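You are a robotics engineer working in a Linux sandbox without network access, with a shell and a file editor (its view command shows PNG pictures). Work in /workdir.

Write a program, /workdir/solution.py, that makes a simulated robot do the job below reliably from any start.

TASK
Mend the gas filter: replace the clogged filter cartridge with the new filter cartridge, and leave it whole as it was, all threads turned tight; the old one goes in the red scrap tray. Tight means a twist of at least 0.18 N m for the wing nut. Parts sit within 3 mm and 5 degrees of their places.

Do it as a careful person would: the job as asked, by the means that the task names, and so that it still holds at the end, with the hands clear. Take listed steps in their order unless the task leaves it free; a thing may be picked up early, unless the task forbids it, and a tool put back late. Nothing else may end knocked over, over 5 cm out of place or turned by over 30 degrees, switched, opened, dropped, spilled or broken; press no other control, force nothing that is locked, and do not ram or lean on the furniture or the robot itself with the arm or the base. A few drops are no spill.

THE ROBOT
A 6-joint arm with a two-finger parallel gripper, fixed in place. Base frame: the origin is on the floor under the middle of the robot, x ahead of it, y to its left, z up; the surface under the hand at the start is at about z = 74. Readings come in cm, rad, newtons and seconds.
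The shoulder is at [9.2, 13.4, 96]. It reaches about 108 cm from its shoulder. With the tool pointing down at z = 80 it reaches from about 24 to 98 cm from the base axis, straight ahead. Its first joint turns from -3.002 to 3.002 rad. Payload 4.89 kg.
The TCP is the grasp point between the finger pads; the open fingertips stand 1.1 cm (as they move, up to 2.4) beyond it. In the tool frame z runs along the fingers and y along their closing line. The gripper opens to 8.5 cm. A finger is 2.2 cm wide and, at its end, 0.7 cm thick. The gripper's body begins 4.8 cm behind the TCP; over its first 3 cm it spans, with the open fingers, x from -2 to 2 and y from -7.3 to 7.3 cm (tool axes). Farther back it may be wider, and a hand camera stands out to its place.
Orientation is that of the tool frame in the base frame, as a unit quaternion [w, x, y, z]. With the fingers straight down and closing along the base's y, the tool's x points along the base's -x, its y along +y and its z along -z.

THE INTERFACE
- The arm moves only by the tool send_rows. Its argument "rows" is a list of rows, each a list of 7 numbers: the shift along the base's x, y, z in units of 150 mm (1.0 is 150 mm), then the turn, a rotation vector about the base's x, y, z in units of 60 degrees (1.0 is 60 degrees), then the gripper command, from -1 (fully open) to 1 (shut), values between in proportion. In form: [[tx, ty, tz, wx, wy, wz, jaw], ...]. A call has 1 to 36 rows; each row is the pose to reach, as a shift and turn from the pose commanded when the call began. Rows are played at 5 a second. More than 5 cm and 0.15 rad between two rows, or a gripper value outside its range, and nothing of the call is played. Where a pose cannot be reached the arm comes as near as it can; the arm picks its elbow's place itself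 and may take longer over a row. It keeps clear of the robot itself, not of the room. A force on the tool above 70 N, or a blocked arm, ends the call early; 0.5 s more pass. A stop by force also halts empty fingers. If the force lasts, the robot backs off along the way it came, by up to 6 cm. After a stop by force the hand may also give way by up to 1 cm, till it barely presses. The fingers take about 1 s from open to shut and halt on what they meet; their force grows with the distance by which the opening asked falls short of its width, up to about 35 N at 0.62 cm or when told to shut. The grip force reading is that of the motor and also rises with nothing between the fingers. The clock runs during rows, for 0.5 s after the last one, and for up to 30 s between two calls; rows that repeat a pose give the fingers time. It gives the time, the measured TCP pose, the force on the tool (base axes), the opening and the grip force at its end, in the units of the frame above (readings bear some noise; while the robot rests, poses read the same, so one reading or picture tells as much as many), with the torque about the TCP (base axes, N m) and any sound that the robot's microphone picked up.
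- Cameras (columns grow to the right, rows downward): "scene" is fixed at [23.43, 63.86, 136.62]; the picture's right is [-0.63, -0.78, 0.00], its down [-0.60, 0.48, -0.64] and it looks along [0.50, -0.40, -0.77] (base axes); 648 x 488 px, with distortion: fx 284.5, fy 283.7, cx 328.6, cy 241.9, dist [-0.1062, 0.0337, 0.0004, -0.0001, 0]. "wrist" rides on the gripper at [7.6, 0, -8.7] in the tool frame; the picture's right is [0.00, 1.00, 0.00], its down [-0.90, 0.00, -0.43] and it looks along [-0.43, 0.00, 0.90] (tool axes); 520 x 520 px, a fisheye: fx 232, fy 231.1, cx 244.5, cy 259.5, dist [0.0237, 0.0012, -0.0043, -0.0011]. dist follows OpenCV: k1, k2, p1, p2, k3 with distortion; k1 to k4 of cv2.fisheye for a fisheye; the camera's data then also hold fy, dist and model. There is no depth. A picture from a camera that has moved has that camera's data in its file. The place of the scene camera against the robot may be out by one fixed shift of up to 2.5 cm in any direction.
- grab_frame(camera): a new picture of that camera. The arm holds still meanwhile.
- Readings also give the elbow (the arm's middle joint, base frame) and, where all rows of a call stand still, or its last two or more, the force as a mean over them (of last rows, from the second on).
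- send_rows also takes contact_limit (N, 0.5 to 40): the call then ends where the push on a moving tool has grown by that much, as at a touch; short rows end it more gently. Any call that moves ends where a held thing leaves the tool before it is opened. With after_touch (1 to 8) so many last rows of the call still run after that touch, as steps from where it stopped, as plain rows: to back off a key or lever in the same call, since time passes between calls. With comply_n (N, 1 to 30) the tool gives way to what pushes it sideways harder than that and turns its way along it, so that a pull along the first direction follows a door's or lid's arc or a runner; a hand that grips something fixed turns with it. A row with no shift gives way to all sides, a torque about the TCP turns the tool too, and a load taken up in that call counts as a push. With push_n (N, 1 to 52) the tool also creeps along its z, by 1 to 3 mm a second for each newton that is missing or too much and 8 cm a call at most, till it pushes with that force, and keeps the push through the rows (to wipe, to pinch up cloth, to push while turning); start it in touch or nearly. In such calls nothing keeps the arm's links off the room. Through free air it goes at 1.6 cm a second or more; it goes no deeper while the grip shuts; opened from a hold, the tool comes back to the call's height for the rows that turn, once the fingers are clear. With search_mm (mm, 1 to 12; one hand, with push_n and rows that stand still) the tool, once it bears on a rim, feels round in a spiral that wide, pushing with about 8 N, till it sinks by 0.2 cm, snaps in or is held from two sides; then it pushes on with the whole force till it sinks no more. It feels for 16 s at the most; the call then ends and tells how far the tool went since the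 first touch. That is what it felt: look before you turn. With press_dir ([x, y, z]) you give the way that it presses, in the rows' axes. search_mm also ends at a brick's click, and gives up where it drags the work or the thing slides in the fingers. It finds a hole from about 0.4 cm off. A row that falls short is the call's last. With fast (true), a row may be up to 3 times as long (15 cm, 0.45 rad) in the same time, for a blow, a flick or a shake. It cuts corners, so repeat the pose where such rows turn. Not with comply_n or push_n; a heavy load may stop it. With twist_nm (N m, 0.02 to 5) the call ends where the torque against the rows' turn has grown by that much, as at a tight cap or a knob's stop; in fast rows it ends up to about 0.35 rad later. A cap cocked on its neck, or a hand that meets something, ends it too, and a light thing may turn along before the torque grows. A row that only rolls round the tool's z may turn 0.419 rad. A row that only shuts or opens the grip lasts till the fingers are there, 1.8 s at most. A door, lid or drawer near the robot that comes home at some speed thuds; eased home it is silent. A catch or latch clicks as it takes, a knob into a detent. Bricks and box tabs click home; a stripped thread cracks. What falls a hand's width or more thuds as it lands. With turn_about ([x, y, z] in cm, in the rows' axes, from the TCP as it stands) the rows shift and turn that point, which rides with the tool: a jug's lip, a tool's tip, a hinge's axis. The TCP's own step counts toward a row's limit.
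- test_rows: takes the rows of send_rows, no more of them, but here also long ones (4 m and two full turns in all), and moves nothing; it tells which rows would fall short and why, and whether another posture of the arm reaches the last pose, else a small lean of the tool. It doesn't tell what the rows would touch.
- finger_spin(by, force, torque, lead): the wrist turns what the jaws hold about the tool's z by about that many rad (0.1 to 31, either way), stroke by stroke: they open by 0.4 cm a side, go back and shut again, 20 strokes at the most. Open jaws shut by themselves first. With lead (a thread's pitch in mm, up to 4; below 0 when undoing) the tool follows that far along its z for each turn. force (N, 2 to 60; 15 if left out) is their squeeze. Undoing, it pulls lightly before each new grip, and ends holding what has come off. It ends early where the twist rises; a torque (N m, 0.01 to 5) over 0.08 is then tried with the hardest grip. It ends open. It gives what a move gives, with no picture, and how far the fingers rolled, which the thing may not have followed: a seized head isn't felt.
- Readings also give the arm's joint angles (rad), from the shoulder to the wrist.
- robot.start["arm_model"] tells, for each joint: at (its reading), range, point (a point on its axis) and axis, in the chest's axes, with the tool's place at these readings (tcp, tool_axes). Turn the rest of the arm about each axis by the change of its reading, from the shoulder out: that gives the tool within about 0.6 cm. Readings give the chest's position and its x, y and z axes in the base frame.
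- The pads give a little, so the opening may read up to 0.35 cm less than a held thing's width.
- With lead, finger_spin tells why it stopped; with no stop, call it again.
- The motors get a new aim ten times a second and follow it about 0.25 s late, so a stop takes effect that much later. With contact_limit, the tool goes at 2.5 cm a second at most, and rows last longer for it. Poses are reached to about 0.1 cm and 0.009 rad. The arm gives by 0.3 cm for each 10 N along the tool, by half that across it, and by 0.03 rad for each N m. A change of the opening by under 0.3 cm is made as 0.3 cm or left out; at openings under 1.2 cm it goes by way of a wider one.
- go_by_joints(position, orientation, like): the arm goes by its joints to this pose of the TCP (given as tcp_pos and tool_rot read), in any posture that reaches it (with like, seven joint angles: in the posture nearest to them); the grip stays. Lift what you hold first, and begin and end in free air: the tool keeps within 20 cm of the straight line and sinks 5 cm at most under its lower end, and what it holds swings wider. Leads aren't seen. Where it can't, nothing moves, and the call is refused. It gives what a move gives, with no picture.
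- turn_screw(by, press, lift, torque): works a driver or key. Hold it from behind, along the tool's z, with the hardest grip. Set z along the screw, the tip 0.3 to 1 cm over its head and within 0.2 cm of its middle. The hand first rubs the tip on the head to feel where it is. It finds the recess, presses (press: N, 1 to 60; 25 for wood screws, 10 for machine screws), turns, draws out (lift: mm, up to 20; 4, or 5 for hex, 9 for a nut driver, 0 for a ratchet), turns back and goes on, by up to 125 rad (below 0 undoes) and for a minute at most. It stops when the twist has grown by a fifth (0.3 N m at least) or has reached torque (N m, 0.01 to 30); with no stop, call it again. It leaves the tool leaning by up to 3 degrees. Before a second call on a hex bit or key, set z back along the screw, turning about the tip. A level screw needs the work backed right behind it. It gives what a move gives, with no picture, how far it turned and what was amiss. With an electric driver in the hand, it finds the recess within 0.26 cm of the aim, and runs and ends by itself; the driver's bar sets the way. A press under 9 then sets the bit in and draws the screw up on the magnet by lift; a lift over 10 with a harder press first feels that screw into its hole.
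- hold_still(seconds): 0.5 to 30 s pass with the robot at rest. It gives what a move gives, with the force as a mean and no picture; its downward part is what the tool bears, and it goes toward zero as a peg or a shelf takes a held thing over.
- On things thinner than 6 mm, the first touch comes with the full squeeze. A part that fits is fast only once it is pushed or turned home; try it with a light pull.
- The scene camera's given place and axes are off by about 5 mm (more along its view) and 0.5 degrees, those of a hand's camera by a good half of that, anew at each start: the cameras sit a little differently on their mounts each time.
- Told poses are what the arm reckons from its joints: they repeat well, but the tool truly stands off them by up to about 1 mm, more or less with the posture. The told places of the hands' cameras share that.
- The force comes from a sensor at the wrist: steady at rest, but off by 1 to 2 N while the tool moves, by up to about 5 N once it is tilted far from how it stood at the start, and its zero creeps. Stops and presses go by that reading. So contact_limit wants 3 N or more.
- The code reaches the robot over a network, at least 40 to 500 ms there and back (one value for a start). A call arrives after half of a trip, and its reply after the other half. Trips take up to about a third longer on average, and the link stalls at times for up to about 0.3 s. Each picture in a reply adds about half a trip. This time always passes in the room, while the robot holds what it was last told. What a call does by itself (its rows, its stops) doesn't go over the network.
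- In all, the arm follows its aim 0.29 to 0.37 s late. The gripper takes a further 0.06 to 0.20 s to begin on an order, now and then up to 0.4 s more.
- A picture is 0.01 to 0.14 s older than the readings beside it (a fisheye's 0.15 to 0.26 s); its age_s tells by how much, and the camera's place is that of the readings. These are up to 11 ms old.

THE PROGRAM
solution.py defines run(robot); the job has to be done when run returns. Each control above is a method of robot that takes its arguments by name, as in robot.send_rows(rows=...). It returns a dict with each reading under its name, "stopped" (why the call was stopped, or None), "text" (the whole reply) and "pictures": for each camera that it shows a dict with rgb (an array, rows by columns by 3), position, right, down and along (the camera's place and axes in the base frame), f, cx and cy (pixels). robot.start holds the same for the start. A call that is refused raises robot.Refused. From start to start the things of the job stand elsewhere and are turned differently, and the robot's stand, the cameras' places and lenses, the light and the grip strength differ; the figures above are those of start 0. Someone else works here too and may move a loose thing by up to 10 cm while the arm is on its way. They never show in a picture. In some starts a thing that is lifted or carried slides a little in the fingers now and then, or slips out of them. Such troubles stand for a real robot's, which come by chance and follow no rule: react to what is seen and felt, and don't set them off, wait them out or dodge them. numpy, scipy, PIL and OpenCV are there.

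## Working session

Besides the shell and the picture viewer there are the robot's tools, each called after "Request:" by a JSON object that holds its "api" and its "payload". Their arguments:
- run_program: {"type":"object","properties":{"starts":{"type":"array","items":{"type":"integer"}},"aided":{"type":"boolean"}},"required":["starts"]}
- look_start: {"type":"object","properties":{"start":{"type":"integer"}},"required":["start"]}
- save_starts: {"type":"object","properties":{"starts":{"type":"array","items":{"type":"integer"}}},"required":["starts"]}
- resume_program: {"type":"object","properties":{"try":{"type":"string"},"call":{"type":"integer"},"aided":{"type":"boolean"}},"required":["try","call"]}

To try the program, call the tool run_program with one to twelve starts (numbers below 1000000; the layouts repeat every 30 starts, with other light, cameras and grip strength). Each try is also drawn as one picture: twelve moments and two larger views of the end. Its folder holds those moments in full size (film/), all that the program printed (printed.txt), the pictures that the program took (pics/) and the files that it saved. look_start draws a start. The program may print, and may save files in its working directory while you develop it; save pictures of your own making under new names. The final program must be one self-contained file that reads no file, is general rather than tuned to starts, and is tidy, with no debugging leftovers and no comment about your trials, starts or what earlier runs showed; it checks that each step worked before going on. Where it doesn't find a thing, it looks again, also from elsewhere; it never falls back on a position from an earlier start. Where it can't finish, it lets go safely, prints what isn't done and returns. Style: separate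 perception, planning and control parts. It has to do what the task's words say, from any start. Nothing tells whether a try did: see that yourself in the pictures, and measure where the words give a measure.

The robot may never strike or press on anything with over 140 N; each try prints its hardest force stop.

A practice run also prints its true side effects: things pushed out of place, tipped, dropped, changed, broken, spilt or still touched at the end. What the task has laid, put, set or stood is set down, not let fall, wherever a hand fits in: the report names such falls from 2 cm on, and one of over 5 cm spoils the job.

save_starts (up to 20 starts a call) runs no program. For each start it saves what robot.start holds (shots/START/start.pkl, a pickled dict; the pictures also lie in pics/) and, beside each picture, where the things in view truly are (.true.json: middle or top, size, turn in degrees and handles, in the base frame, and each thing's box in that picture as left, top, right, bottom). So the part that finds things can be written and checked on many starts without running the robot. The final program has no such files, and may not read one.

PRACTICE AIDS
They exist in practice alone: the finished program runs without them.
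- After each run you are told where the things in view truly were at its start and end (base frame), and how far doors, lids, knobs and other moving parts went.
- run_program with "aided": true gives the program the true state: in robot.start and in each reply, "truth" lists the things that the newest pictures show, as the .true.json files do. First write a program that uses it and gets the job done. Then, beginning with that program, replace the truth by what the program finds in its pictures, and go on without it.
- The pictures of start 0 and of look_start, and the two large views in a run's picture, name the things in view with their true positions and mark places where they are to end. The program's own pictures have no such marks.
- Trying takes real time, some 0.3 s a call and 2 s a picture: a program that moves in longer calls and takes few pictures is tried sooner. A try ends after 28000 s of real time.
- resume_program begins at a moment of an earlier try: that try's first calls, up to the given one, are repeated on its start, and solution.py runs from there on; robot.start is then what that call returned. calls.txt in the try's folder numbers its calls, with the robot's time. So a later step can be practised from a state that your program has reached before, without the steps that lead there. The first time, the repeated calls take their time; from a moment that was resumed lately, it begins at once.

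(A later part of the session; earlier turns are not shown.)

```bash
cd /workdir && sed -n 1,420p src/p4_job.py
```

```text
# ======================================================================================
# The job
# ======================================================================================

ATTEMPTS = 4
POST_MARGIN = 1.5       # between a carried part and the top of the stud
SEAT_TOLERANCE = 0.25
FINAL_TWIST = 0.33


class Job:
    def __init__(self, robot):
        self.robot = robot
        self.arm = Arm(robot)
        self.scene = Scene(ArmShape(robot.start))
        self.mount_error = np.zeros(3)
        self.wings = 0.0            # line of the nut's wings as the filter was found
        self.hold = None            # how the carried part sits
        self.sight_error = None     # how much too high the camera sees it; None if it is not upright
        self.lost_at = None         # where a part was last known to be
        self.tried_grips = []
        self.moved_aside = set()

    # ---- Looking and getting about ---------------------------------------------------

    def look(self):
        view = View(self.arm.picture("wrist"), (self.arm.measured.pos, self.arm.tool_axes), self.arm.width)
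        view.correct(self.mount_error)
        return view

    def travel(self, goal):
        """Go to a pose through free air, with or without a part."""
        arm = self.arm
        for _ in range(3):
            corners = self.scene.route(arm.pose, goal, max(arm.width, arm.opening), self.hold)
            stopped = arm.move(*corners, step=2.5 if self.hold else 3.5, rest=2)
            self.check_grip()
            if not stopped:
                return
            arm.move(arm.pose.shifted(3.0 * UP), step=1.0)
        raise JobError(f"the arm was stopped: {stopped}")

    def look_from(self, pose):
        self.travel(pose)
        return self.look()

    def look_round(self, place, height):
        """Views of place from several sides."""
        poses = self.scene.viewpoints(place, height)
        if poses and abs(poses[-1].yaw - self.arm.pose.yaw) < abs(poses[0].yaw - self.arm.pose.yaw):
            poses.reverse()
        self.arm.opening, views = FULL_OPENING, []
        for pose in poses:
            with suppress(NoWay):
                views.append(self.look_from(pose))
        return views

    def rise(self):
        """Straight up, until the open fingers are clear."""
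        self.arm.move(self.scene.headroom(self.arm.pose, FULL_OPENING), step=1.5, rest=2)

    # ---- Survey ----------------------------------------------------------------------

    def spot_tray(self):
        """The rough place of the tray, which shows from afar and is close to the filter."""
        def views():
            yield View(self.robot.start["pictures"]["scene"])
            yield self.look()
            for yaw in (1.2, -1.2):
                yield self.look_from(replace(self.arm.pose, yaw=yaw, lean=0.3))
                yield View(self.arm.picture("scene"))

        for view in views():
            tray = find_tray(view, point([40, 0], BENCH_Z), 90, 1.0)
            if tray:
                return tray[0]
        raise JobError("the scrap tray was not found")

    def survey(self):
        """Find the filter, the tray, the leaflet, the new cartridge and the bare bench."""
        scene, views = self.scene, []
        self.arm.move(self.arm.pose.at_height(max(self.arm.pose.pos[2], OVERLOOK_Z)))
        tray = self.spot_tray()
        for side, turn in ((0, 0), (12, 1.0), (-12, -1.0)):
            views.append(self.look_from(scene.overlook(tray, side, turn)))
            foot, score = best_place(views, filter_score, tray, 45, 0.7, 8.0 * UP)
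            if score > 0.45:
                break
        if score < 0.3:
            raise JobError("the filter was not found")
        nearer = np.sign((tray - foot) @ heading(scene.shape.bearing(foot) + np.pi / 2))
        for side, turn in ((0, 0), (-12 * nearer, -0.7 * nearer)):
            views.append(self.look_from(scene.overlook(foot, side, turn)))
        scene.assume_closed(best_place(views[-2:], filter_score, foot, 4, 0.25, 8.0 * UP)[0])
        scene.tray = find_tray(views[0], tray, 20, 0.5) or (tray, 0.0)
        scene.leaflet = find_leaflet(views, scene.filter)
        scene.bench = BenchMap(scene.filter)
        scene.bench.add(views)
        place = self.locate(NEW_CARTRIDGE, views, scene.filter, 45) or self.search(NEW_CARTRIDGE, scene.filter)
        if place is None:
            raise JobError("the new filter cartridge was not found")
        scene.loose[NEW_CARTRIDGE] = place

    def measure_filter(self):
        """Find the filter's axis, the nut's wings, the valve's turn and the wrist camera's mount error."""
        scene, views = self.scene, []
        for twist in (0.0, -0.6):
            views += [self.look_from(pose) for pose in scene.filter_viewpoints(twist)]
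            mount_error, foot, agreeing = calibrate(views, scene.seat(BOWL))
            wings, contrast = wing_angle(views, point(foot, BENCH_Z + NUT.seat), BRASS)
            if agreeing >= 4 and contrast > 0.3:
                self.mount_error, self.wings = mount_error, wings
                scene.assume_closed(point(foot, BENCH_Z), wings)
                scene.valve_turn = find_valve_turn(views, scene.filter)
                return
        raise JobError("the filter could not be measured")

    # ---- Finding parts ---------------------------------------------------------------

    def locate(self, part, views, middle, reach):
        """Roughly where the views show the part standing on the bench near middle, or None."""
        def free(feet):
            others = [level_distance(feet, place.foot) for other, place in self.scene.loose.items() if other is not part]
            return np.min(others + [level_distance(feet, self.scene.filter) - 2.0], 0) > 2.5

        foot, score = best_place(views, lambda views, feet: standing_score(views, part, feet),
                                 point(middle, BENCH_Z), reach, min(0.4, part.radius / 5),
                                 np.array([(part.radius + part.bore) / 2, 0.0, part.height]), free)
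        return Placement.upright(foot) if score > 0.35 else None

    def confirm(self, part, view, foot):
        """The placement of the part if the view shows it standing close to foot, or None."""
        foot, quality = refine_standing(view, part, foot, 0.8)
        wings, contrast = wing_angle([view], foot, BENCH) if part is NUT else (0.0, 1.0)
        return Placement.upright(foot, wings) if quality > 0.6 and contrast > 0.45 else None

    def find_on_filter(self, part):
        """Where the part is on the post, or the nut on the bowl's top; None if it is not there."""
        seat = self.scene.seat(part)
        views = self.look_round(self.scene.filter + STUD_TOP * UP, 5.0)
        place, quality = fit_on_post(views, part, seat)
        if quality > 0.65 and place.tilt < 0.1 and level_distance(place.foot, seat) < 0.25:
            foot = point(seat, place.foot[2]) if place.foot[2] > seat[2] + SEAT_TOLERANCE else seat
            return Placement.upright(foot, wing_angle(views, foot, BRASS)[0] if part is NUT else 0.0)
        if part is NUT:
            known, top = self.scene.pieces(), cylinder(seat, BOWL.radius, 0.0)
            for spot in likely_spots(views, part, seat, 6.0, known, top, count=1):
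                place, match = fit_silhouette(views, part, spot, known, top)
                return place if match > 0.55 else None
        return place if quality > 0.6 and part is not NUT else None

    def examine(self, part, spot, views):
        """The placement of the part that best explains what shows at spot, and how sure that is; 1 is enough."""
        scene = self.scene
        familiar = scene.is_familiar(spot)
        if not familiar and fit_silhouette(views, part, spot, scene.pieces())[1] < 0.7:
            return None, 0.0
        views = self.look_round(spot, 9.0) or views
        for other, there in scene.loose.items():
            if level_distance(there.foot, spot) < 12.0:
                found = (self.confirm(other, view, there.foot) for view in views)
                scene.loose[other] = next(filter(None, found), there)
        place, match = fit_silhouette(views, part, spot, scene.pieces())
        return place, match / 0.55 if familiar else float(match > 0.75)

    def search(self, part, near):
        """Search the bench outwards from near for a part in any attitude; gives its placement, or None."""
        scene, best, visited, examined = self.scene, (None, 0.45), [], []
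        for count in range(16):
            middle = scene.next_lookout(near, visited if count > 1 else [])
            if middle is None:
                break
            visited.append(middle)
            views = self.look_round(middle, 20.0)
            scene.bench.add(views)
            for spot in likely_spots(views, part, middle, 22.0, scene.pieces()) if views else ():
                if all(level_distance(spot, other) > 2.0 for other in examined):
                    examined.append(spot)
                    best = max(best, self.examine(part, spot, views), key=lambda result: result[1])
                    if best[1] >= 1.0:
                        return best[0]
        return best[0]

    def right_way_round(self, place):
        """The placement of a fallen bowl, turned end for end if its closed end is the other one."""
        for end in (place, place.end_for_end(BOWL)):
            pose = self.scene.viewpoint_of_top(BOWL, end)
            if pose:
                return end if hole_contrast(self.look_from(pose), end) > 0.25 else end.end_for_end(BOWL)
        return place

    def find(self, part, near):
        """Find a part wherever it has got to from near."""
        for _ in range(2):
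            place = self.find_on_filter(part) if level_distance(near, self.scene.filter) < 10.0 else None
            if place:
                return place
            place = self.search(part, near)
            if place:
                return self.right_way_round(place) if part is BOWL else place
            near = self.scene.filter
        raise JobError(f"the {part.name} was not found")

    # ---- Gripping --------------------------------------------------------------------

    def check_grip(self):
        if self.hold and not self.arm.gripping:
            raise PartLost

    def take_hold(self, part, place):
        """Close on the part that stands at place and note how it sits."""
        arm, foot = self.arm, place.foot
        if not arm.close_on(part):
            raise PartLost
        view, wings = self.look(), place.wings
        if part in self.scene.loose:
            foot, _ = refine_standing(view, part, foot, 0.3)
        if part is NUT:
            wings = wing_angle([view], foot, BENCH if part in self.scene.loose else BRASS)[0]
        self.hold = Hold.between(part, Placement.upright(foot, wings), arm.measured)
        self.sight_error = fit_height(view, part, foot, -0.24, 0.24)[0][2] - foot[2]

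    def watch_hold(self):
        """Look whether the carried part has slid down in the fingers."""
        self.check_grip()
        if self.sight_error is not None:
            expected = self.hold.placement(self.arm.measured).foot + self.sight_error * UP
            foot, score = fit_height(self.look(), self.hold.part, expected, -1.6, 0.8)
            if score > 0.4 and abs(expected[2] - foot[2]) > 0.13:
                self.hold = self.hold.sunk(expected[2] - foot[2])

    def lift(self, height):
        """Raise the held part until its underside is this far above the bench."""
        self.scene.loose.pop(self.hold.part, None)
        self.scene.stack.pop(self.hold.part, None)
        for _ in range(3):
            missing = BENCH_Z + height - self.hold.underside(self.arm.pose)[2]
            if missing < 0.3:
                return
            stopped = self.arm.move(self.arm.pose.shifted(missing * UP), step=0.6, rest=2, contact_limit=15)
            self.check_grip()
            if stopped:
                raise PartLost
            self.watch_hold()

    def release(self):
        """Open the fingers gently and draw them away upwards."""
        arm, width = self.arm, self.arm.width
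        opening = min(FULL_OPENING, max(width + 1.6, WING_SPAN + 1.2 if self.hold and self.hold.part is NUT else 0))
        self.hold = None
        arm.set_opening(min(opening, width + 0.6))
        arm.set_opening(opening)
        self.rise()

    def let_go(self):
        """Free the hand wherever it is; what it still holds is first lowered until it touches."""
        arm = self.arm
        if arm.gripping:
            arm.move(arm.pose.at_height(BENCH_Z + 1.5), step=0.4, contact_limit=TOUCH)
        self.release()

    def pick_from_bench(self, part):
        arm, scene = self.arm, self.scene
        for _ in range(ATTEMPTS):
            expected = scene.loose[part]
            pose = scene.choose_grip(part, expected)
            arm.opening = FULL_OPENING
            view = self.look_from(scene.headroom(pose.shifted((HOVER_HEIGHT - part.tips) * UP), FULL_OPENING))
            place = self.confirm(part, view, (self.locate(part, [view], expected.foot, 13) or expected).foot)
            if place is None:
                break
            scene.loose[part] = place
            if level_distance(place.foot, expected.foot) < 1.5:
                if self.descend_round(part, place):
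                    self.take_hold(part, scene.loose[part])
                    self.lift(HOVER_HEIGHT)
                    return
                self.rise()
        raise PartLost

    def descend_round(self, part, place):
        """Bring the open fingers down round a part; whether it then stands between them."""
        arm = self.arm
        pose = self.scene.choose_grip(part, place)
        arm.opening = approach_opening(part)
        self.travel(self.scene.headroom(pose.shifted((HOVER_HEIGHT - part.tips) * UP), arm.opening))
        if arm.move(pose, step=0.5, rest=2, contact_limit=TOUCH + 1):
            return False
        seen = self.confirm(part, self.look(), place.foot)
        if seen is None:
            return False
        self.scene.loose[part] = seen
        if part is NUT and abs(wrap(seen.wings - place.wings, np.pi)) > 0.3:
            return False
        arm.move(pose.shifted(seen.foot - place.foot), step=0.3)
        return True

    def pick_from_post(self, part):
        arm, scene, place = self.arm, self.scene, self.scene.stack[part]
        if part is NUT:
            pose = scene.nut_grip(place.foot, place.wings, 1)
        else:
            pose = grip_pose(part, place.foot, scene.shape.bearing(scene.filter))
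        arm.opening = approach_opening(part)
        self.travel(pose.at_height(max(pose.pos[2], BENCH_Z + STUD_TOP) + 3.5))
        if arm.move(pose, step=0.4, rest=3, contact_limit=TOUCH + 1):
            raise PartLost
        unloaded = arm.upward_force
        self.take_hold(part, place)
        if part is NUT:
            self.unscrew_nut(unloaded)
        self.lift(STUD_TOP + POST_MARGIN)

    # ---- Putting down; each tells whether the part is then where it was meant to go ----

    def carry_over(self, foot, height, yaw=None):
        """Carry the part until it hangs above foot, this far above the bench."""
        if yaw is None:
            yaw = self.scene.carrying_yaw(self.hold, foot, height, self.arm.pose.yaw)
        self.travel(self.hold.pose_for(point(foot, BENCH_Z + height), yaw))

    def lower_onto(self, foot, creep=99.0):
        """Lower the part onto foot, the last creep cm slowly; how far above foot it touches."""
        arm = self.arm
        pose = self.hold.pose_for(foot, arm.pose.yaw)
        stopped = None
        if arm.pose.pos[2] > pose.pos[2] + creep:
            stopped = arm.move(pose.shifted(creep * UP), step=0.5, contact_limit=TOUCH)
        if not stopped:
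            arm.move(pose.shifted(-0.8 * UP), step=0.2, contact_limit=TOUCH)
        self.check_grip()
        return self.hold.underside(arm.measured)[2] - foot[2]

    def stand_on(self, foot, allowance=1.2):
        """Set the part that hangs above foot down there, unless it touches more than allowance too early."""
        part = self.hold.part
        self.watch_hold()
        if self.lower_onto(foot, 1.5) > allowance:
            self.lift(HOVER_HEIGHT)
            return False
        self.scene.loose[part] = Placement.upright(foot, self.hold.placement(self.arm.pose).wings)
        self.release()
        return True

    def park(self):
        """Stand the carried part on a free place of the bench."""
        taken = []
        for _ in range(ATTEMPTS):
            spot = self.scene.parking_spot(7.0 if self.hold.stands else 13.0, taken)
            self.carry_over(spot, HOVER_HEIGHT)
            if self.stand_on(spot, 1.2 + 2.0 * len(taken)):
                return True
            taken.append(spot)
        raise JobError(f"the {self.hold.part.name} could not be set down")

    def put_in_tray(self):
        scene = self.scene
        for _ in range(ATTEMPTS):
            floor = scene.tray[0] + TRAY_FLOOR * UP
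            self.carry_over(floor, HOVER_HEIGHT)
            if shows_tray_floor(self.look(), floor) and self.stand_on(floor):
                return self.scrap_is_in_tray()
            self.carry_over(floor, 2.5 * HOVER_HEIGHT, self.arm.pose.yaw)
            scene.tray = find_tray(self.look(), scene.tray[0], 24, 0.5) or scene.tray
        raise JobError("the clogged cartridge could not be set in the tray")

    def scrap_is_in_tray(self):
        scene = self.scene
        self.arm.opening = FULL_OPENING
        view = self.look_from(scene.overlook(scene.tray[0]).shifted(-8.0 * UP))
        scene.tray = find_tray(view, scene.tray[0], 24, 0.5) or scene.tray
        foot, score = best_place([view], lambda views, feet: standing_score(views, OLD_CARTRIDGE, feet, RED),
                                 scene.tray[0] + TRAY_FLOOR * UP, 6.0, 0.3, OLD_CARTRIDGE.height * UP)
        if score > 0.2:
            scene.loose[OLD_CARTRIDGE] = Placement.upright(foot)
        return score > 0.2

    def align_over_post(self, yaw):
        """Hang the part upright and centred above the stud."""
        for _ in range(3):
            hold = self.hold
            self.carry_over(self.scene.filter, STUD_TOP + POST_MARGIN, yaw)
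            self.watch_hold()
            if self.hold is hold:
                return

    def put_on_post(self):
        arm, scene, part = self.arm, self.scene, self.hold.part
        seat = scene.seat(part)
        self.align_over_post(scene.carrying_yaw(self.hold, seat, STUD_TOP + POST_MARGIN, scene.shape.bearing(seat)))
        self.lower_onto(seat)
        for searches_left in (2, 1, 0):
            self.watch_hold()
            if self.hold.underside(arm.measured)[2] < seat[2] + SEAT_TOLERANCE:
                scene.stack[part] = Placement.upright(seat)
                self.release()
                return self.is_seated(part)
            if searches_left:
                arm.feel_for_hole(10)
        self.lift(STUD_TOP + POST_MARGIN)
        return not self.park()

    def is_seated(self, part):
        """Whether the camera shows the part in its seat."""
        scene, seat = self.scene, self.scene.seat(part)
        foot, score = fit_height(self.look(), part, seat, -0.4, 1.2)
        if score > 0.5 and abs(foot[2] - seat[2]) < SEAT_TOLERANCE:
            return True
        del scene.stack[part]
        place = self.find_on_filter(part)
        if place is None or not np.allclose(place.foot, seat):
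            raise PartLost
        scene.stack[part] = place
        return True

    # ---- The wing nut ----------------------------------------------------------------

    def regrip_nut(self, way):
        """Let go of the threaded nut and take it again with room to turn it this way.
```

```bash
cd /workdir && sed -n 420,640p src/p4_job.py
```

```text
        Gives the force reading in between.
        """
        arm, place = self.arm, self.hold.placement(self.arm.pose)
        place = Placement.upright(point(self.scene.filter, place.foot[2]), place.wings)
        pose = self.scene.nut_grip(place.foot, place.wings, way)
        self.hold = None
        arm.set_opening(approach_opening(NUT))
        arm.roll(pose.yaw - arm.pose.yaw)
        arm.move(pose, rest=2)
        unloaded = arm.upward_force
        if not arm.close_on(NUT):
            raise PartLost
        self.hold = Hold.between(NUT, place, pose)
        return unloaded

    def nut_is_threaded(self, unloaded):
        """Whether the held nut resists a light pull."""
        arm, pose = self.arm, self.arm.pose
        arm.move(pose.shifted(0.35 * UP), step=0.2, rest=3)
        self.check_grip()
        if unloaded - arm.upward_force < 2.5:
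            stopped = arm.move(pose.shifted(1.0 * UP), step=0.15, contact_limit=TOUCH)
            self.check_grip()
            if not stopped:
                return False
        arm.move(pose, step=0.2)
        return True

    def turn_nut(self, way, **options):
        """One stroke, following the thread; way 1 undoes. Gives why it was stopped."""
        angle = way * min(np.pi, self.scene.shape.room_to_turn(self.arm.pose, way))
        stopped = self.arm.roll(angle, THREAD_PITCH * angle / (2 * np.pi), **options)
        self.check_grip()
        return stopped

    def unscrew_nut(self, unloaded):
        """Turn the held nut until it is off the thread."""
        for _ in range(30):
            self.turn_nut(1)
            if not self.nut_is_threaded(unloaded):
                return
            unloaded = self.regrip_nut(1)
        raise JobError("the wing nut does not come off")

    def start_nut(self):
        """Set the carried nut on the stud and turn it; whether its thread has caught."""
        arm, scene = self.arm, self.scene
        tip = scene.filter + STUD_TOP * UP
        yaw = scene.nut_grip(tip, self.wings + 0.4, -1).yaw
        for attempt in range(ATTEMPTS):
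            self.align_over_post(yaw)
            unloaded = arm.upward_force
            aim = tip + 0.15 * np.sqrt(attempt) * heading(2.4 * attempt)
            arm.move(self.hold.pose_for(aim + 0.8 * UP, yaw), step=0.5)
            self.lower_onto(aim)
            arm.move(self.hold.pose_for(aim, yaw).at_height(arm.pose.pos[2] - 0.12), rest=2)
            self.turn_nut(-1, step=0.2, twist_nm=0.15)
            if self.nut_is_threaded(unloaded):
                place = Placement.upright(tip - 0.2 * UP, self.hold.placement(arm.pose).wings)
                scene.stack[NUT], self.hold = place, Hold.between(NUT, place, arm.pose)
                return True
            self.lift(STUD_TOP + POST_MARGIN)
        return False

    def run_nut_down(self):
        """Turn the started nut until the twist rises; whether it went the whole length of the thread."""
        turned = np.pi
        for _ in range(30):
            self.regrip_nut(-1)
            yaw = self.arm.pose.yaw
            stopped = self.turn_nut(-1, step=0.2, twist_nm=0.15)
            turned += yaw - self.arm.pose.yaw
            if stopped:
                break
        self.scene.stack[NUT] = self.hold.placement(self.arm.pose)
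        return THREAD_PITCH * turned / (2 * np.pi) > STUD_TOP - NUT.seat - SEAT_TOLERANCE - 0.05

    def tighten_nut(self):
        """Turn the nut on in small steps; whether it then bears the final twist at rest."""
        arm = self.arm
        self.regrip_nut(-1)
        for _ in range(30):
            arm.roll(-0.05)
            arm.rest()
            self.check_grip()
            if arm.twist > FINAL_TWIST:
                arm.roll(0.02)
                return True
        return False

    def fit_nut(self):
        if not self.start_nut():
            return not self.park()
        tight = any(self.run_nut_down() and self.tighten_nut() for _ in range(2))
        self.scene.stack[NUT] = Placement.upright(self.scene.seat(NUT), self.hold.placement(self.arm.pose).wings)
        self.release()
        if not tight:
            raise PartLost
        return self.is_seated(NUT)

    # ---- Parts that have left the fingers --------------------------------------------

    def recover(self, part):
        """Find a lost part; if it has fallen over or lies awkwardly, stand it on a free place."""
        scene = self.scene
        place = self.find(part, self.lost_at)
        room = min(scene.distance(place.foot + 0.3 * UP), scene.beyond_tray(place.foot))
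        neighbour = scene.neighbour(part, place)
        if place.tilt < 0.1 and level_distance(place.foot, scene.filter) < 0.1:
            scene.stack[part] = place
        elif neighbour and neighbour not in self.moved_aside:
            self.moved_aside.add(neighbour)
            scene.loose[part] = place
            self.transfer(neighbour, self.park)
            self.lost_at = scene.loose.pop(part).foot
        elif place.tilt < 0.2 and room > part.extent + 1.0:
            scene.loose[part] = place
        else:
            self.fetch(part, place)

    def fetch(self, part, place):
        """Grip a part in any attitude, turn it as upright as the hand can and park it."""
        arm, scene = self.arm, self.scene
        _, pose, arm.opening, hold = scene.righting_grip(part, place, self.tried_grips)
        self.tried_grips.append(pose)
        self.travel(scene.headroom(pose.shifted(3.0 * UP), arm.opening))
        stopped = arm.move(pose.shifted(0.5 * UP), step=0.4, contact_limit=TOUCH)
        stopped = stopped or arm.move(pose.shifted(-0.5 * UP), step=0.1, contact_limit=TOUCH - 1)
        if stopped and arm.pose.pos[2] > pose.pos[2] + 0.5:
            raise PartLost
        width = pinch(part, place, pose.yaw)[1]
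        arm.set_opening(max(0.0, width - 1.2), rows=3)
        self.look()
        if not arm.gripping or abs(arm.width - width) > 0.9:
            raise PartLost
        self.hold, self.sight_error = hold, None
        if level_distance(place.foot, scene.filter) < 2 * part.extent:
            self.lift(STUD_TOP + POST_MARGIN)
        else:
            self.lift(hold.underside(scene.headroom(pose, arm.width, hold))[2] - BENCH_Z)
        self.look()
        self.park()
        self.lost_at, self.tried_grips = scene.loose.pop(part).foot, []

    # ---- The whole -------------------------------------------------------------------

    def transfer(self, part, deliver):
        """Pick a part up from wherever it is and deliver it, anew until that has worked."""
        scene, self.tried_grips = self.scene, []
        for _ in range(8 * ATTEMPTS):
            try:
                if part in scene.stack:
                    self.pick_from_post(part)
                elif part in scene.loose:
                    self.pick_from_bench(part)
                else:
                    self.recover(part)
                if self.hold and deliver():
                    return
            except PartLost:
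                self.lost_at = self.arm.measured.pos
                self.let_go()
                scene.stack.pop(part, None)
                scene.loose.pop(part, None)
        raise JobError(f"the {part.name} could not be put in its place")

    def finish(self):
        """Check from above that the scrap is still in its tray, and leave the hand there."""
        if not self.scrap_is_in_tray():
            self.transfer(OLD_CARTRIDGE, self.put_in_tray)

    def steps(self):
        """The steps of the job, in order."""
        def move(part, deliver):
            return lambda: self.transfer(part, deliver)

        return [("find the things", self.survey),
                ("measure the filter", self.measure_filter),
                ("take off the wing nut", move(NUT, self.park)),
                ("take off the bowl", move(BOWL, self.park)),
                ("take off the ring", move(RING, self.park)),
                ("put the clogged cartridge in the tray", move(OLD_CARTRIDGE, self.put_in_tray)),
                ("fit the new cartridge", move(NEW_CARTRIDGE, self.put_on_post)),
                ("fit the ring", move(RING, self.put_on_post)),
                ("fit the bowl", move(BOWL, self.put_on_post)),
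                ("fit and tighten the wing nut", move(NUT, self.fit_nut)),
                ("check the tray", self.finish)]

    def give_up(self, errors):
        """Set down what the hand holds, on a free place if that can be done, and clear the hand."""
        for action in (self.park, self.let_go) if self.hold and self.hold.part not in self.scene.stack else (self.let_go,):
            try:
                action()
                return
            except errors:
                continue


def run(robot):
    job, errors = Job(robot), (JobError, PartLost, robot.Refused)
    steps = job.steps()
    for index, (_, step) in enumerate(steps):
        try:
            step()
        except errors as error:
            job.give_up(errors)
            print(f"Stopped: {error}. Not done: " + "; ".join(name for name, _ in steps[index:]) + ".")
            return
    print("The filter is mended.")
```

```bash
cd /workdir && cat src/p2_plan.py
```

```text
# ======================================================================================
# Planning
# ======================================================================================

FULL_OPENING = 8.5
OVERLOOK_Z = BENCH_Z + 33.0     # the hand clears everything on the bench at this height
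HOVER_HEIGHT = 7.3              # whatever moves sideways stays this far above the bench
CAMERA_PLACE = (7.6, 0.0, -8.7)  # in the tool frame
MAX_STRETCH = 0.985
ROLL_LIMIT = 2.95
LEANS = np.radians(np.arange(-55, 36, 5))       # beyond these, the wrist or camera nears the bench


class ArmShape:
    """The arm's geometry, as far as reach and clearance need it."""

    def __init__(self, start):
        model, chest = start["arm_model"], np.array(start["chest axes"])
        points = start["chest position"] + np.array(model["point"] + [model["tcp"]]) @ chest
        axes = np.array(model["axis"]) @ chest

        def gap(joint, other):
            return np.linalg.norm(np.cross(points[other] - points[joint], axes[joint]))

        self.base = point(points[0], points[1, 2])
        self.side = (points[6] - points[0]) @ axes[1]
        self.links = gap(1, 3) + gap(3, 4)
        self.wrist_link = abs((points[6] - points[5]) @ axes[5])
        self.tool_length = gap(5, 7)

    def bearing(self, place):
        return direction(place - self.base)

    def posture(self, pose):
        """How far the arm is stretched (1 is straight), its last joint, and its wrist's joints."""
        along = pose.axes[:, 2]
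        wrist = pose.pos - self.tool_length * along
        swing = self.bearing(wrist) - np.arcsin(min(1.0, self.side / level_distance(wrist, self.base)))
        across = heading(swing + np.pi / 2)
        link = unit(np.cross(along, across))
        knuckle = wrist - self.wrist_link * link
        forearm_end = knuckle - self.side * across
        stretch = np.linalg.norm(forearm_end - self.base) / self.links
        roll = swing - pose.yaw + wrap(direction(link @ pose.axes * [-1, 1, 1]) - swing + pose.yaw)
        return stretch, roll, np.array([wrist, knuckle, forearm_end])

    def reaches(self, pose):
        stretch, roll, _ = self.posture(pose)
        return 0.25 < stretch < MAX_STRETCH and abs(roll) < ROLL_LIMIT + 0.01

    def room_to_turn(self, pose, way):
        """How far the tool can still turn this way (1 or -1) about the vertical."""
        return ROLL_LIMIT + way * self.posture(pose)[1]

    def hull(self, pose, opening):
        """Middles and radii of balls that cover the fingers, gripper, camera and wrist."""
        half, tip = opening / 2, fingertip_reach(opening)
        pair = [(x, half + 0.35, tip - back, 0.45) for x in (-0.75, 0.75) for back in (0.4, 1.5)]
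        pair += [(0, half + 1.3, tip - 3.6, 1.6), (0, 5.2, -6.3, 2.4)]
        balls = np.array(pair + [(x, -y, z, r) for x, y, z, r in pair]
                         + [(0, 0, -7, 2.3), (0, 0, -10, 4.2), (0, 0, -14, 4.5), (0, 0, -19, 5.0), (8.3, 0, -10, 3.2)])
        middles = np.concatenate([pose.pos + balls[:, :3] @ pose.axes.T, self.posture(pose)[2]])
        return middles, np.append(balls[:, 3], [6.0, 6.0, 6.5])


def outside(*gaps):
    """Distance from a solid, given the distances from its bounds that are square to each other."""
    gaps = np.stack(gaps)
    return np.linalg.norm(np.maximum(gaps, 0), axis=0) + np.minimum(gaps.max(0), 0)


def approach_opening(part):
    return min(FULL_OPENING, max(part.width + 2.6, WING_SPAN + 1.2))


def pad_pose(target, depth, yaw, lean, width):
    """The pose in which the pads reach depth below target, and have it in their middle at that level."""
    slope, side = max(abs(np.tan(lean)), 1e-6), np.copysign(1.0, lean)
    chord = min(depth / slope + depth * slope, FINGER_WIDTH / np.cos(lean))
    corner = Pose(target - depth * UP + side * (depth * slope - chord / 2) * heading(yaw), float(yaw), float(lean))
    return corner.shifted(-corner.axes @ [side * FINGER_WIDTH / 2, 0.0, fingertip_reach(width)])


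def grip_pose(part, foot, yaw, lean=0.0):
    """The pose that has the pads on a part standing at foot."""
    depth = (part.height - part.tips) / 2
    return pad_pose(foot + (part.tips + depth) * UP, depth, yaw, lean, part.width)


def pinch(part, place, yaw):
    """The point between the pads' contacts with a part in any attitude, and its width there."""
    corners = place.carry(part.corners)
    across = corners @ heading(yaw + np.pi / 2)
    contacts = np.array([corners[np.abs(across - end) < 0.2].mean(0) for end in (across.min(), across.max())])
    return point(contacts.mean(0), max(contacts[:, 2].min() - 0.2, corners[:, 2].min() + 0.04)), float(np.ptp(across))


def righted(hold):
    """The hold with the lean that stands the part up, or else lays it down; and the cost of that."""
    def tilt(lean):
        return hold.placement(Pose(UP, 0.0, lean)).tilt

    def cost(lean):
        unsteady = 4.0 * tilt(lean) ** 2 if tilt(lean) < STANDING_TILT else 10.0 + 8.0 * (tilt(lean) - lying) ** 2
        return unsteady + 0.1 * abs(lean - hold.lean)

    lying = tilt(hold.lean) if 1.3 < tilt(hold.lean) < 2.3 else np.pi / 2
    lean = float(min(LEANS, key=cost))
    return replace(hold, lean=lean), cost(lean)


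class Scene:
    """What is known of the things on the bench, and the plans that follow from it."""

    def __init__(self, shape):
        self.shape = shape
        self.filter = None      # the foot of the filter's axis
        self.valve_turn = None  # the direction of the valve's coil
        self.tray = None        # (middle, turn)
        self.leaflet = None     # (middle of its front foot, direction behind it)
        self.bench = None       # a BenchMap
        self.stack = {}         # part: placement on the post
        self.loose = {}         # part: placement on the bench or in the tray

    def seat(self, part):
        return self.filter + part.seat * UP

    def assume_closed(self, foot, wings=0.0):
        """Note that the filter stands at foot with its old parts in their seats."""
        self.filter = foot
        self.stack = {part: Placement.upright(self.seat(part), wings) for part in (OLD_CARTRIDGE, RING, BOWL, NUT)}

    def beyond_tray(self, points):
        """How far the points are outside the tray's walls, seen from above."""
        middle, turn = self.tray
        return np.maximum(np.abs((points - middle) @ heading(turn)) - TRAY_SIZE[0] / 2,
                          np.abs((points - middle) @ heading(turn + np.pi / 2)) - TRAY_SIZE[1] / 2)

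    def pieces(self):
        """The corners of the convex pieces of all known things."""
        pieces = valve_pieces(self.filter, self.valve_turn or 0.0) + [cylinder(self.filter, 0.7, STUD_TOP)]
        for side in range(4):
            pieces.append(block(self.tray[0], self.tray[1] + side * np.pi / 2, TRAY_SIZE[side % 2] / 2, 1.0,
                                TRAY_SIZE[1 - side % 2] + 1.0, TRAY_SIZE[2]))
        for part, place in (*self.stack.items(), *self.loose.items()):
            pieces += [place.carry(piece) for piece in part.pieces]
        if self.leaflet is not None:
            width, depth, tall = LEAFLET_SIZE
            section = ((-1.0, 0.0), (depth + 1.0, 0.0), (depth / 2, tall), (depth / 4 - 1.0, tall / 2))
            pieces.append(Placement.upright(*self.leaflet).carry(
                np.array([(x, side * (width / 2 + 2.0), z) for x, z in section for side in (1, -1)])))
        return pieces

    # ---- Clearance -------------------------------------------------------------------

    def distance(self, points, ignore=()):
        """From each point to the nearest thing but the parts in ignore."""
        height = points[..., 2] - BENCH_Z
        gaps = [np.full(height.shape, 99.0)]
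        if self.filter is not None:
            off_axis = level_distance(points, self.filter)
            gaps.append(outside(off_axis - 0.7, height - STUD_TOP))
            if self.valve_turn is None:
                gaps.append(outside(off_axis - VALVE_RADIUS, height - VALVE_BLOCKS[1][3]))
            else:
                x, y = ((points - self.filter) @ heading(self.valve_turn + turn) for turn in (0.0, np.pi / 2))
                gaps += [outside(np.abs(x - middle) - length / 2, np.abs(y) - width / 2, height - top)
                         for middle, length, width, top in VALVE_BLOCKS]
        if self.tray is not None:
            gaps.append(outside(np.abs(self.beyond_tray(points) + 0.2) - 0.3, height - TRAY_SIZE[2]))
        if self.leaflet is not None:
            (foot, behind), (width, depth, tall) = self.leaflet, LEAFLET_SIZE
            off_ridge = np.abs((points - foot) @ heading(behind) - depth / 2)
            face = ((off_ridge - depth / 2) * tall + height * depth / 2) / np.hypot(tall, depth / 2)
            ends = np.abs((points - foot) @ heading(behind + np.pi / 2)) - width / 2
            gaps.append(outside(np.maximum(face, height - tall) - 1.0, ends - 2.0))
        for part, place in (*self.stack.items(), *self.loose.items()):
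            if part not in ignore:
                corners, middle = place.carry(part.corners), place.carry(part.middle)
                gaps.append(outside(level_distance(points, middle) - level_distance(corners, middle).max(),
                                    points[..., 2] - corners[:, 2].max()))
        return np.min(gaps, 0)

    def clearance(self, poses, opening, hold=None, ignore=()):
        """The least gap round the hand and what it holds at these poses; -inf if out of reach."""
        if not all(self.shape.reaches(pose) for pose in poses):
            return -np.inf
        middles, radii = map(np.array, zip(*(self.shape.hull(pose, opening) for pose in poses)))
        gap = min((self.distance(middles, ignore) - radii).min(),
                  (middles[..., 2] - radii - BENCH_Z)[radii > 2].min())
        if hold is not None:
            corners = np.array([hold.placement(pose).carry(hold.part.corners) for pose in poses])
            gap = min(gap, self.distance(corners, ignore).min())
        return float(gap)

    # ---- Routes and viewpoints -------------------------------------------------------

    def ways(self, start, goal):
        """Ways from start to goal: straight; then up, over and down; then also drawn in towards the base."""
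        def drawn_in(pose, z, distance):
            return pose.shifted(-distance * heading(self.shape.bearing(pose.pos))).at_height(z)

        yield [start, goal]
        for inward in (0.0, 8.0, 16.0, 26.0):
            for z in np.arange(max(start.pos[2], goal.pos[2]), OVERLOOK_Z + 4, 3.0):
                first, last = drawn_in(start, z, inward), drawn_in(goal, z, inward)
                yield [start, first, last, goal]
                yield [start, start.at_height(z), drawn_in(first.towards(last, 0.5), z, 8.0), goal.at_height(z), goal]
                if inward:
                    yield [start, first, replace(first.towards(last, 0.5), lean=0.0), last,
                           drawn_in(goal, goal.pos[2] + 5.0, 0.0), goal]

    def route(self, start, goal, opening, hold=None):
        """The corners of the first way from start to goal that is clear."""
        ends = min(self.clearance([end], opening, hold) for end in (start, goal))
        wanted, best = np.clip(ends - 0.3, -0.5, 2.0), (min(-0.5, ends - 0.3), None)
        for way in self.ways(start, goal):
            gap = self.clearance([pose for a, b in zip(way, way[1:]) for pose in a.steps_to(b, 1.5, 0.15)], opening, hold)
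            if gap > best[0]:
                best = (gap, way[1:])
            if gap >= wanted:
                break
        if best[1] is None:
            raise NoWay("there is no clear way for the hand")
        return best[1]

    def headroom(self, pose, opening, hold=None):
        """The first pose straight above this one in which the hand is clear of everything."""
        poses = [pose.shifted(rise * UP) for rise in np.arange(0.0, 20.0)]
        poses = [pose for pose in poses if pose.pos[2] > BENCH_Z + HOVER_HEIGHT + 2.0]
        return max(poses, key=lambda pose: min(1.2, self.clearance([pose], opening, hold)))

    def overlook(self, place, side=0.0, turn=0.0):
        """A pose high above place, or as near to it as the arm reaches."""
        bearing = self.shape.bearing(place)
        pose = Pose(point(place, OVERLOOK_Z) + side * heading(bearing + np.pi / 2), bearing + turn)
        while self.shape.posture(pose)[0] > 0.93:
            pose = pose.shifted(-heading(bearing))
        return pose

    def filter_viewpoints(self, twist):
        """Clear poses that show the closed filter from all round and from above."""
        bearing, top = self.shape.bearing(self.filter), self.seat(NUT) + WING_HEIGHT * UP
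        poses = []
        for yaw in bearing + twist + np.array([2.0, 0.0, -2.0]):
            poses += [Pose(top + 6.5 * UP + 6.0 * heading(yaw), yaw), Pose(top + 3.0 * UP, yaw)]
        return [pose for pose in poses if self.clearance([pose], FULL_OPENING) > 1.0]

    def viewpoints(self, place, height):
        """Clear poses that look down at place from up to three sides, from this height or more."""
        bearing, poses = self.shape.bearing(place), []
        for turns in ((2.0, 1.5, 1.0), (0.0, 0.4, -0.4), (-2.0, -1.5, -1.0)):
            options = (Pose(place + rise * UP - back * heading(bearing + turn), bearing + turn)
                       for turn in turns for rise in height + np.arange(0, 13, 4) for back in (3.0, -3.0))
            poses.append(next((pose for pose in options if self.clearance([pose], FULL_OPENING) > 1.5), None))
        return [pose for pose in poses if pose]

    def next_lookout(self, near, visited):
        """The place over the known bench that is nearest to near and not yet searched, or None."""
        grid = self.bench.grid
        wanted = (self.bench.inland() > 8.0) & (np.abs(level_distance(grid, self.shape.base) - 62) < 32)
        for place in visited:
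            wanted &= level_distance(grid, place) > 20.0
        return grid[wanted][level_distance(grid[wanted], near).argmin()] if wanted.any() else None

    def is_familiar(self, place):
        """Whether anything unknown at place can only be a part that has got there since the survey."""
        return (self.bench.was_bare(place) or self.beyond_tray(place) < -1.0
                or level_distance(place, self.filter) < VALVE_RADIUS + 2.0)

    def neighbour(self, part, place):
        """A loose part on the bench that stands too close to a part at place for the fingers, or None."""
        middle = place.carry(part.middle)
        return next((other for other, there in self.loose.items() if self.beyond_tray(there.foot) > 0
                     and level_distance(there.foot, middle) < part.extent + other.radius + 1.2), None)

    def viewpoint_of_top(self, part, place):
        """A clear pose that looks aslant at the top of a part in any attitude, or None."""
        top, bearing = place.carry(part.height * UP), self.shape.bearing(place.foot)
        for rise, back, turn in product((9.5, 14.0), (6.0, 2.0, 10.0), (0, 0.5, -0.5, 1, -1, 1.6, -1.6, 2.2, -2.2, 2.8)):
            pose = Pose(point(top, BENCH_Z + rise) - back * heading(bearing + turn), bearing + turn)
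            slant = unit(pose.pos + pose.axes @ CAMERA_PLACE - top) @ place.axis
            if 0.5 < slant < 0.9 and self.clearance([pose], FULL_OPENING) > 1.5:
                return pose
        return None

    # ---- Grips and places ------------------------------------------------------------

    def approach_cost(self, part, pose, opening):
        """What the lack of room costs on the way straight down to a grip; inf where there is none."""
        rising = [pose.shifted(rise * UP) for rise in (0, 1.5, 3, 6, 9, STUD_TOP + 2.5)]
        gap = self.clearance(rising, opening, ignore=(part,))
        return 1.5 * max(0.0, 2.5 - gap) ** 1.5 + 20.0 * max(0.0, -gap) if gap > -1.2 else np.inf

    def cheapest(self, part, options):
        """The best of options (cost, grip pose, opening, ...), once the room for each is counted."""
        best = (np.inf,)
        for option in sorted(options, key=lambda option: option[0]):
            if option[0] < best[0]:
                cost = option[0] + self.approach_cost(part, *option[1:3])
                if cost < best[0]:
                    best = (cost, *option[1:])
        if len(best) == 1:
            raise NoWay(f"the {part.name} cannot be reached")
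        return best

    def choose_grip(self, part, place):
        """The best pose in which to grip a part that stands at place."""
        bearing = self.shape.bearing(place.foot)
        if part is NUT:
            yaws = place.wings - FLAT_ANGLE + np.pi * np.arange(-2, 3)
        else:
            yaws = bearing + np.radians(np.arange(-165, 151, 15))
        leans = np.radians(np.arange(-42, 43, 6) if part.tips > 1 else np.arange(-18, 19, 6))
        options = [(6.0 * abs(lean) + 0.5 * abs(yaw - bearing), grip_pose(part, place.foot, yaw, lean),
                    approach_opening(part)) for yaw in yaws for lean in leans]
        return self.cheapest(part, options)[1]

    def righting_grip(self, part, place, tried=()):
        """A grip on a part in any attitude: its cost, its pose, the opening to come with, and the hold.

        It is chosen so that the part can be set down upright, and unlike the poses tried.
        """
        bearing, steepness = self.shape.bearing(place.foot), abs(place.axis[2])
        if steepness > 0.94:
            square, spacing = place.wings, np.pi / (2 if part is NUT else 12)
        else:
            square, spacing = direction(place.axis), np.pi / (2 if steepness < 0.35 else 1)
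        options = []
        for yaw in bearing + wrap(square + np.arange(0, 2 * np.pi - 0.01, spacing) - bearing + 0.2) - 0.2:
            target, width = pinch(part, place, yaw)
            room = target[2] - max(BENCH_Z, place.underside(part)[2])
            for lean in LEANS:
                deep = min(room, 1.2 * np.cos(lean) + FINGER_WIDTH / 2 * abs(np.sin(lean)))
                for depth in (deep, deep - 0.55):
                    pose = pad_pose(target, depth, yaw, lean, width)
                    hold, cost = righted(Hold.between(part, place, pose))
                    cost += 2.0 * abs(lean) + 0.2 * abs(yaw - bearing) + 3.0 * (deep - depth)
                    cost += 2.0 * sum(level_distance(old.pos, pose.pos) < 2.5 and abs(old.yaw - yaw) < 0.4
                                      for old in tried)
                    if depth > -0.1 and width < FULL_OPENING - 1.0:
                        options.append((cost, pose, min(FULL_OPENING, width + 1.2), hold))
        return self.cheapest(part, options)

    def carrying_yaw(self, hold, foot, height, near):
        """The yaw nearest to near at which the hand has room to lower the part from height onto foot.

        A part that will not stand upright is laid so that it can be righted from there.
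        """
        ignore = tuple(self.stack) if level_distance(foot, self.filter) < 1.0 else ()

        def cost(yaw):
            poses = [hold.pose_for(point(foot, z), yaw) for z in (foot[2], BENCH_Z + height)]
            return abs(yaw - near) + 4.0 * max(0.0, 2.0 - self.clearance(poses, approach_opening(hold.part), None, ignore))

        def cost_of_righting(yaw):
            try:
                return self.righting_grip(hold.part, hold.placement(hold.pose_for(foot, yaw)))[0]
            except NoWay:
                return 99.0

        costs = {float(yaw): cost(yaw) for yaw in near + np.radians(np.arange(-345, 346, 15))}
        yaws = [yaw for yaw in sorted(costs, key=costs.get) if np.isfinite(costs[yaw])]
        if not yaws:
            raise JobError(f"the place for the {hold.part.name} cannot be reached")
        if hold.stands:
            return yaws[0]
        return min(yaws[::2], key=lambda yaw: 0.5 * costs[yaw] + cost_of_righting(yaw))

    def nut_grip(self, foot, wings, way):
        """The pose on the flats of the nut's hub that leaves most room to turn it this way."""
        poses = [grip_pose(NUT, foot, wings + way * FLAT_ANGLE + k * np.pi) for k in range(-3, 4)]
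        return max(filter(self.shape.reaches, poses), key=lambda pose: self.shape.room_to_turn(pose, way))

    def parking_spot(self, elbow_room, avoid=()):
        """A bare place near the filter and in easy reach, if possible with elbow_room round it."""
        grid, bare = self.bench.grid, self.bench.room()
        gap = np.minimum.reduce([self.distance(grid + 0.5 * UP) - 1.0, self.beyond_tray(grid) - 1.0,
                                 *(level_distance(grid, foot) - 2.0 for foot in avoid)])
        room, radius = np.minimum(bare, gap), level_distance(grid, self.shape.base)
        cost = (level_distance(grid, self.filter) + 6.0 * np.maximum(0, 7.0 - room)
                + 2.0 * np.maximum(0, elbow_room - gap) + 1.5 * np.maximum(0, np.abs(radius - 58) - 18))
        if self.leaflet is not None:
            foot, behind = self.leaflet
            cost += np.maximum(0, (grid - foot) @ heading(behind) + 14)
        best = np.unravel_index(cost.argmin(), cost.shape)
        if room[best] < 3.5:
            raise JobError("there is no free place on the bench")
        return grid[best]
```

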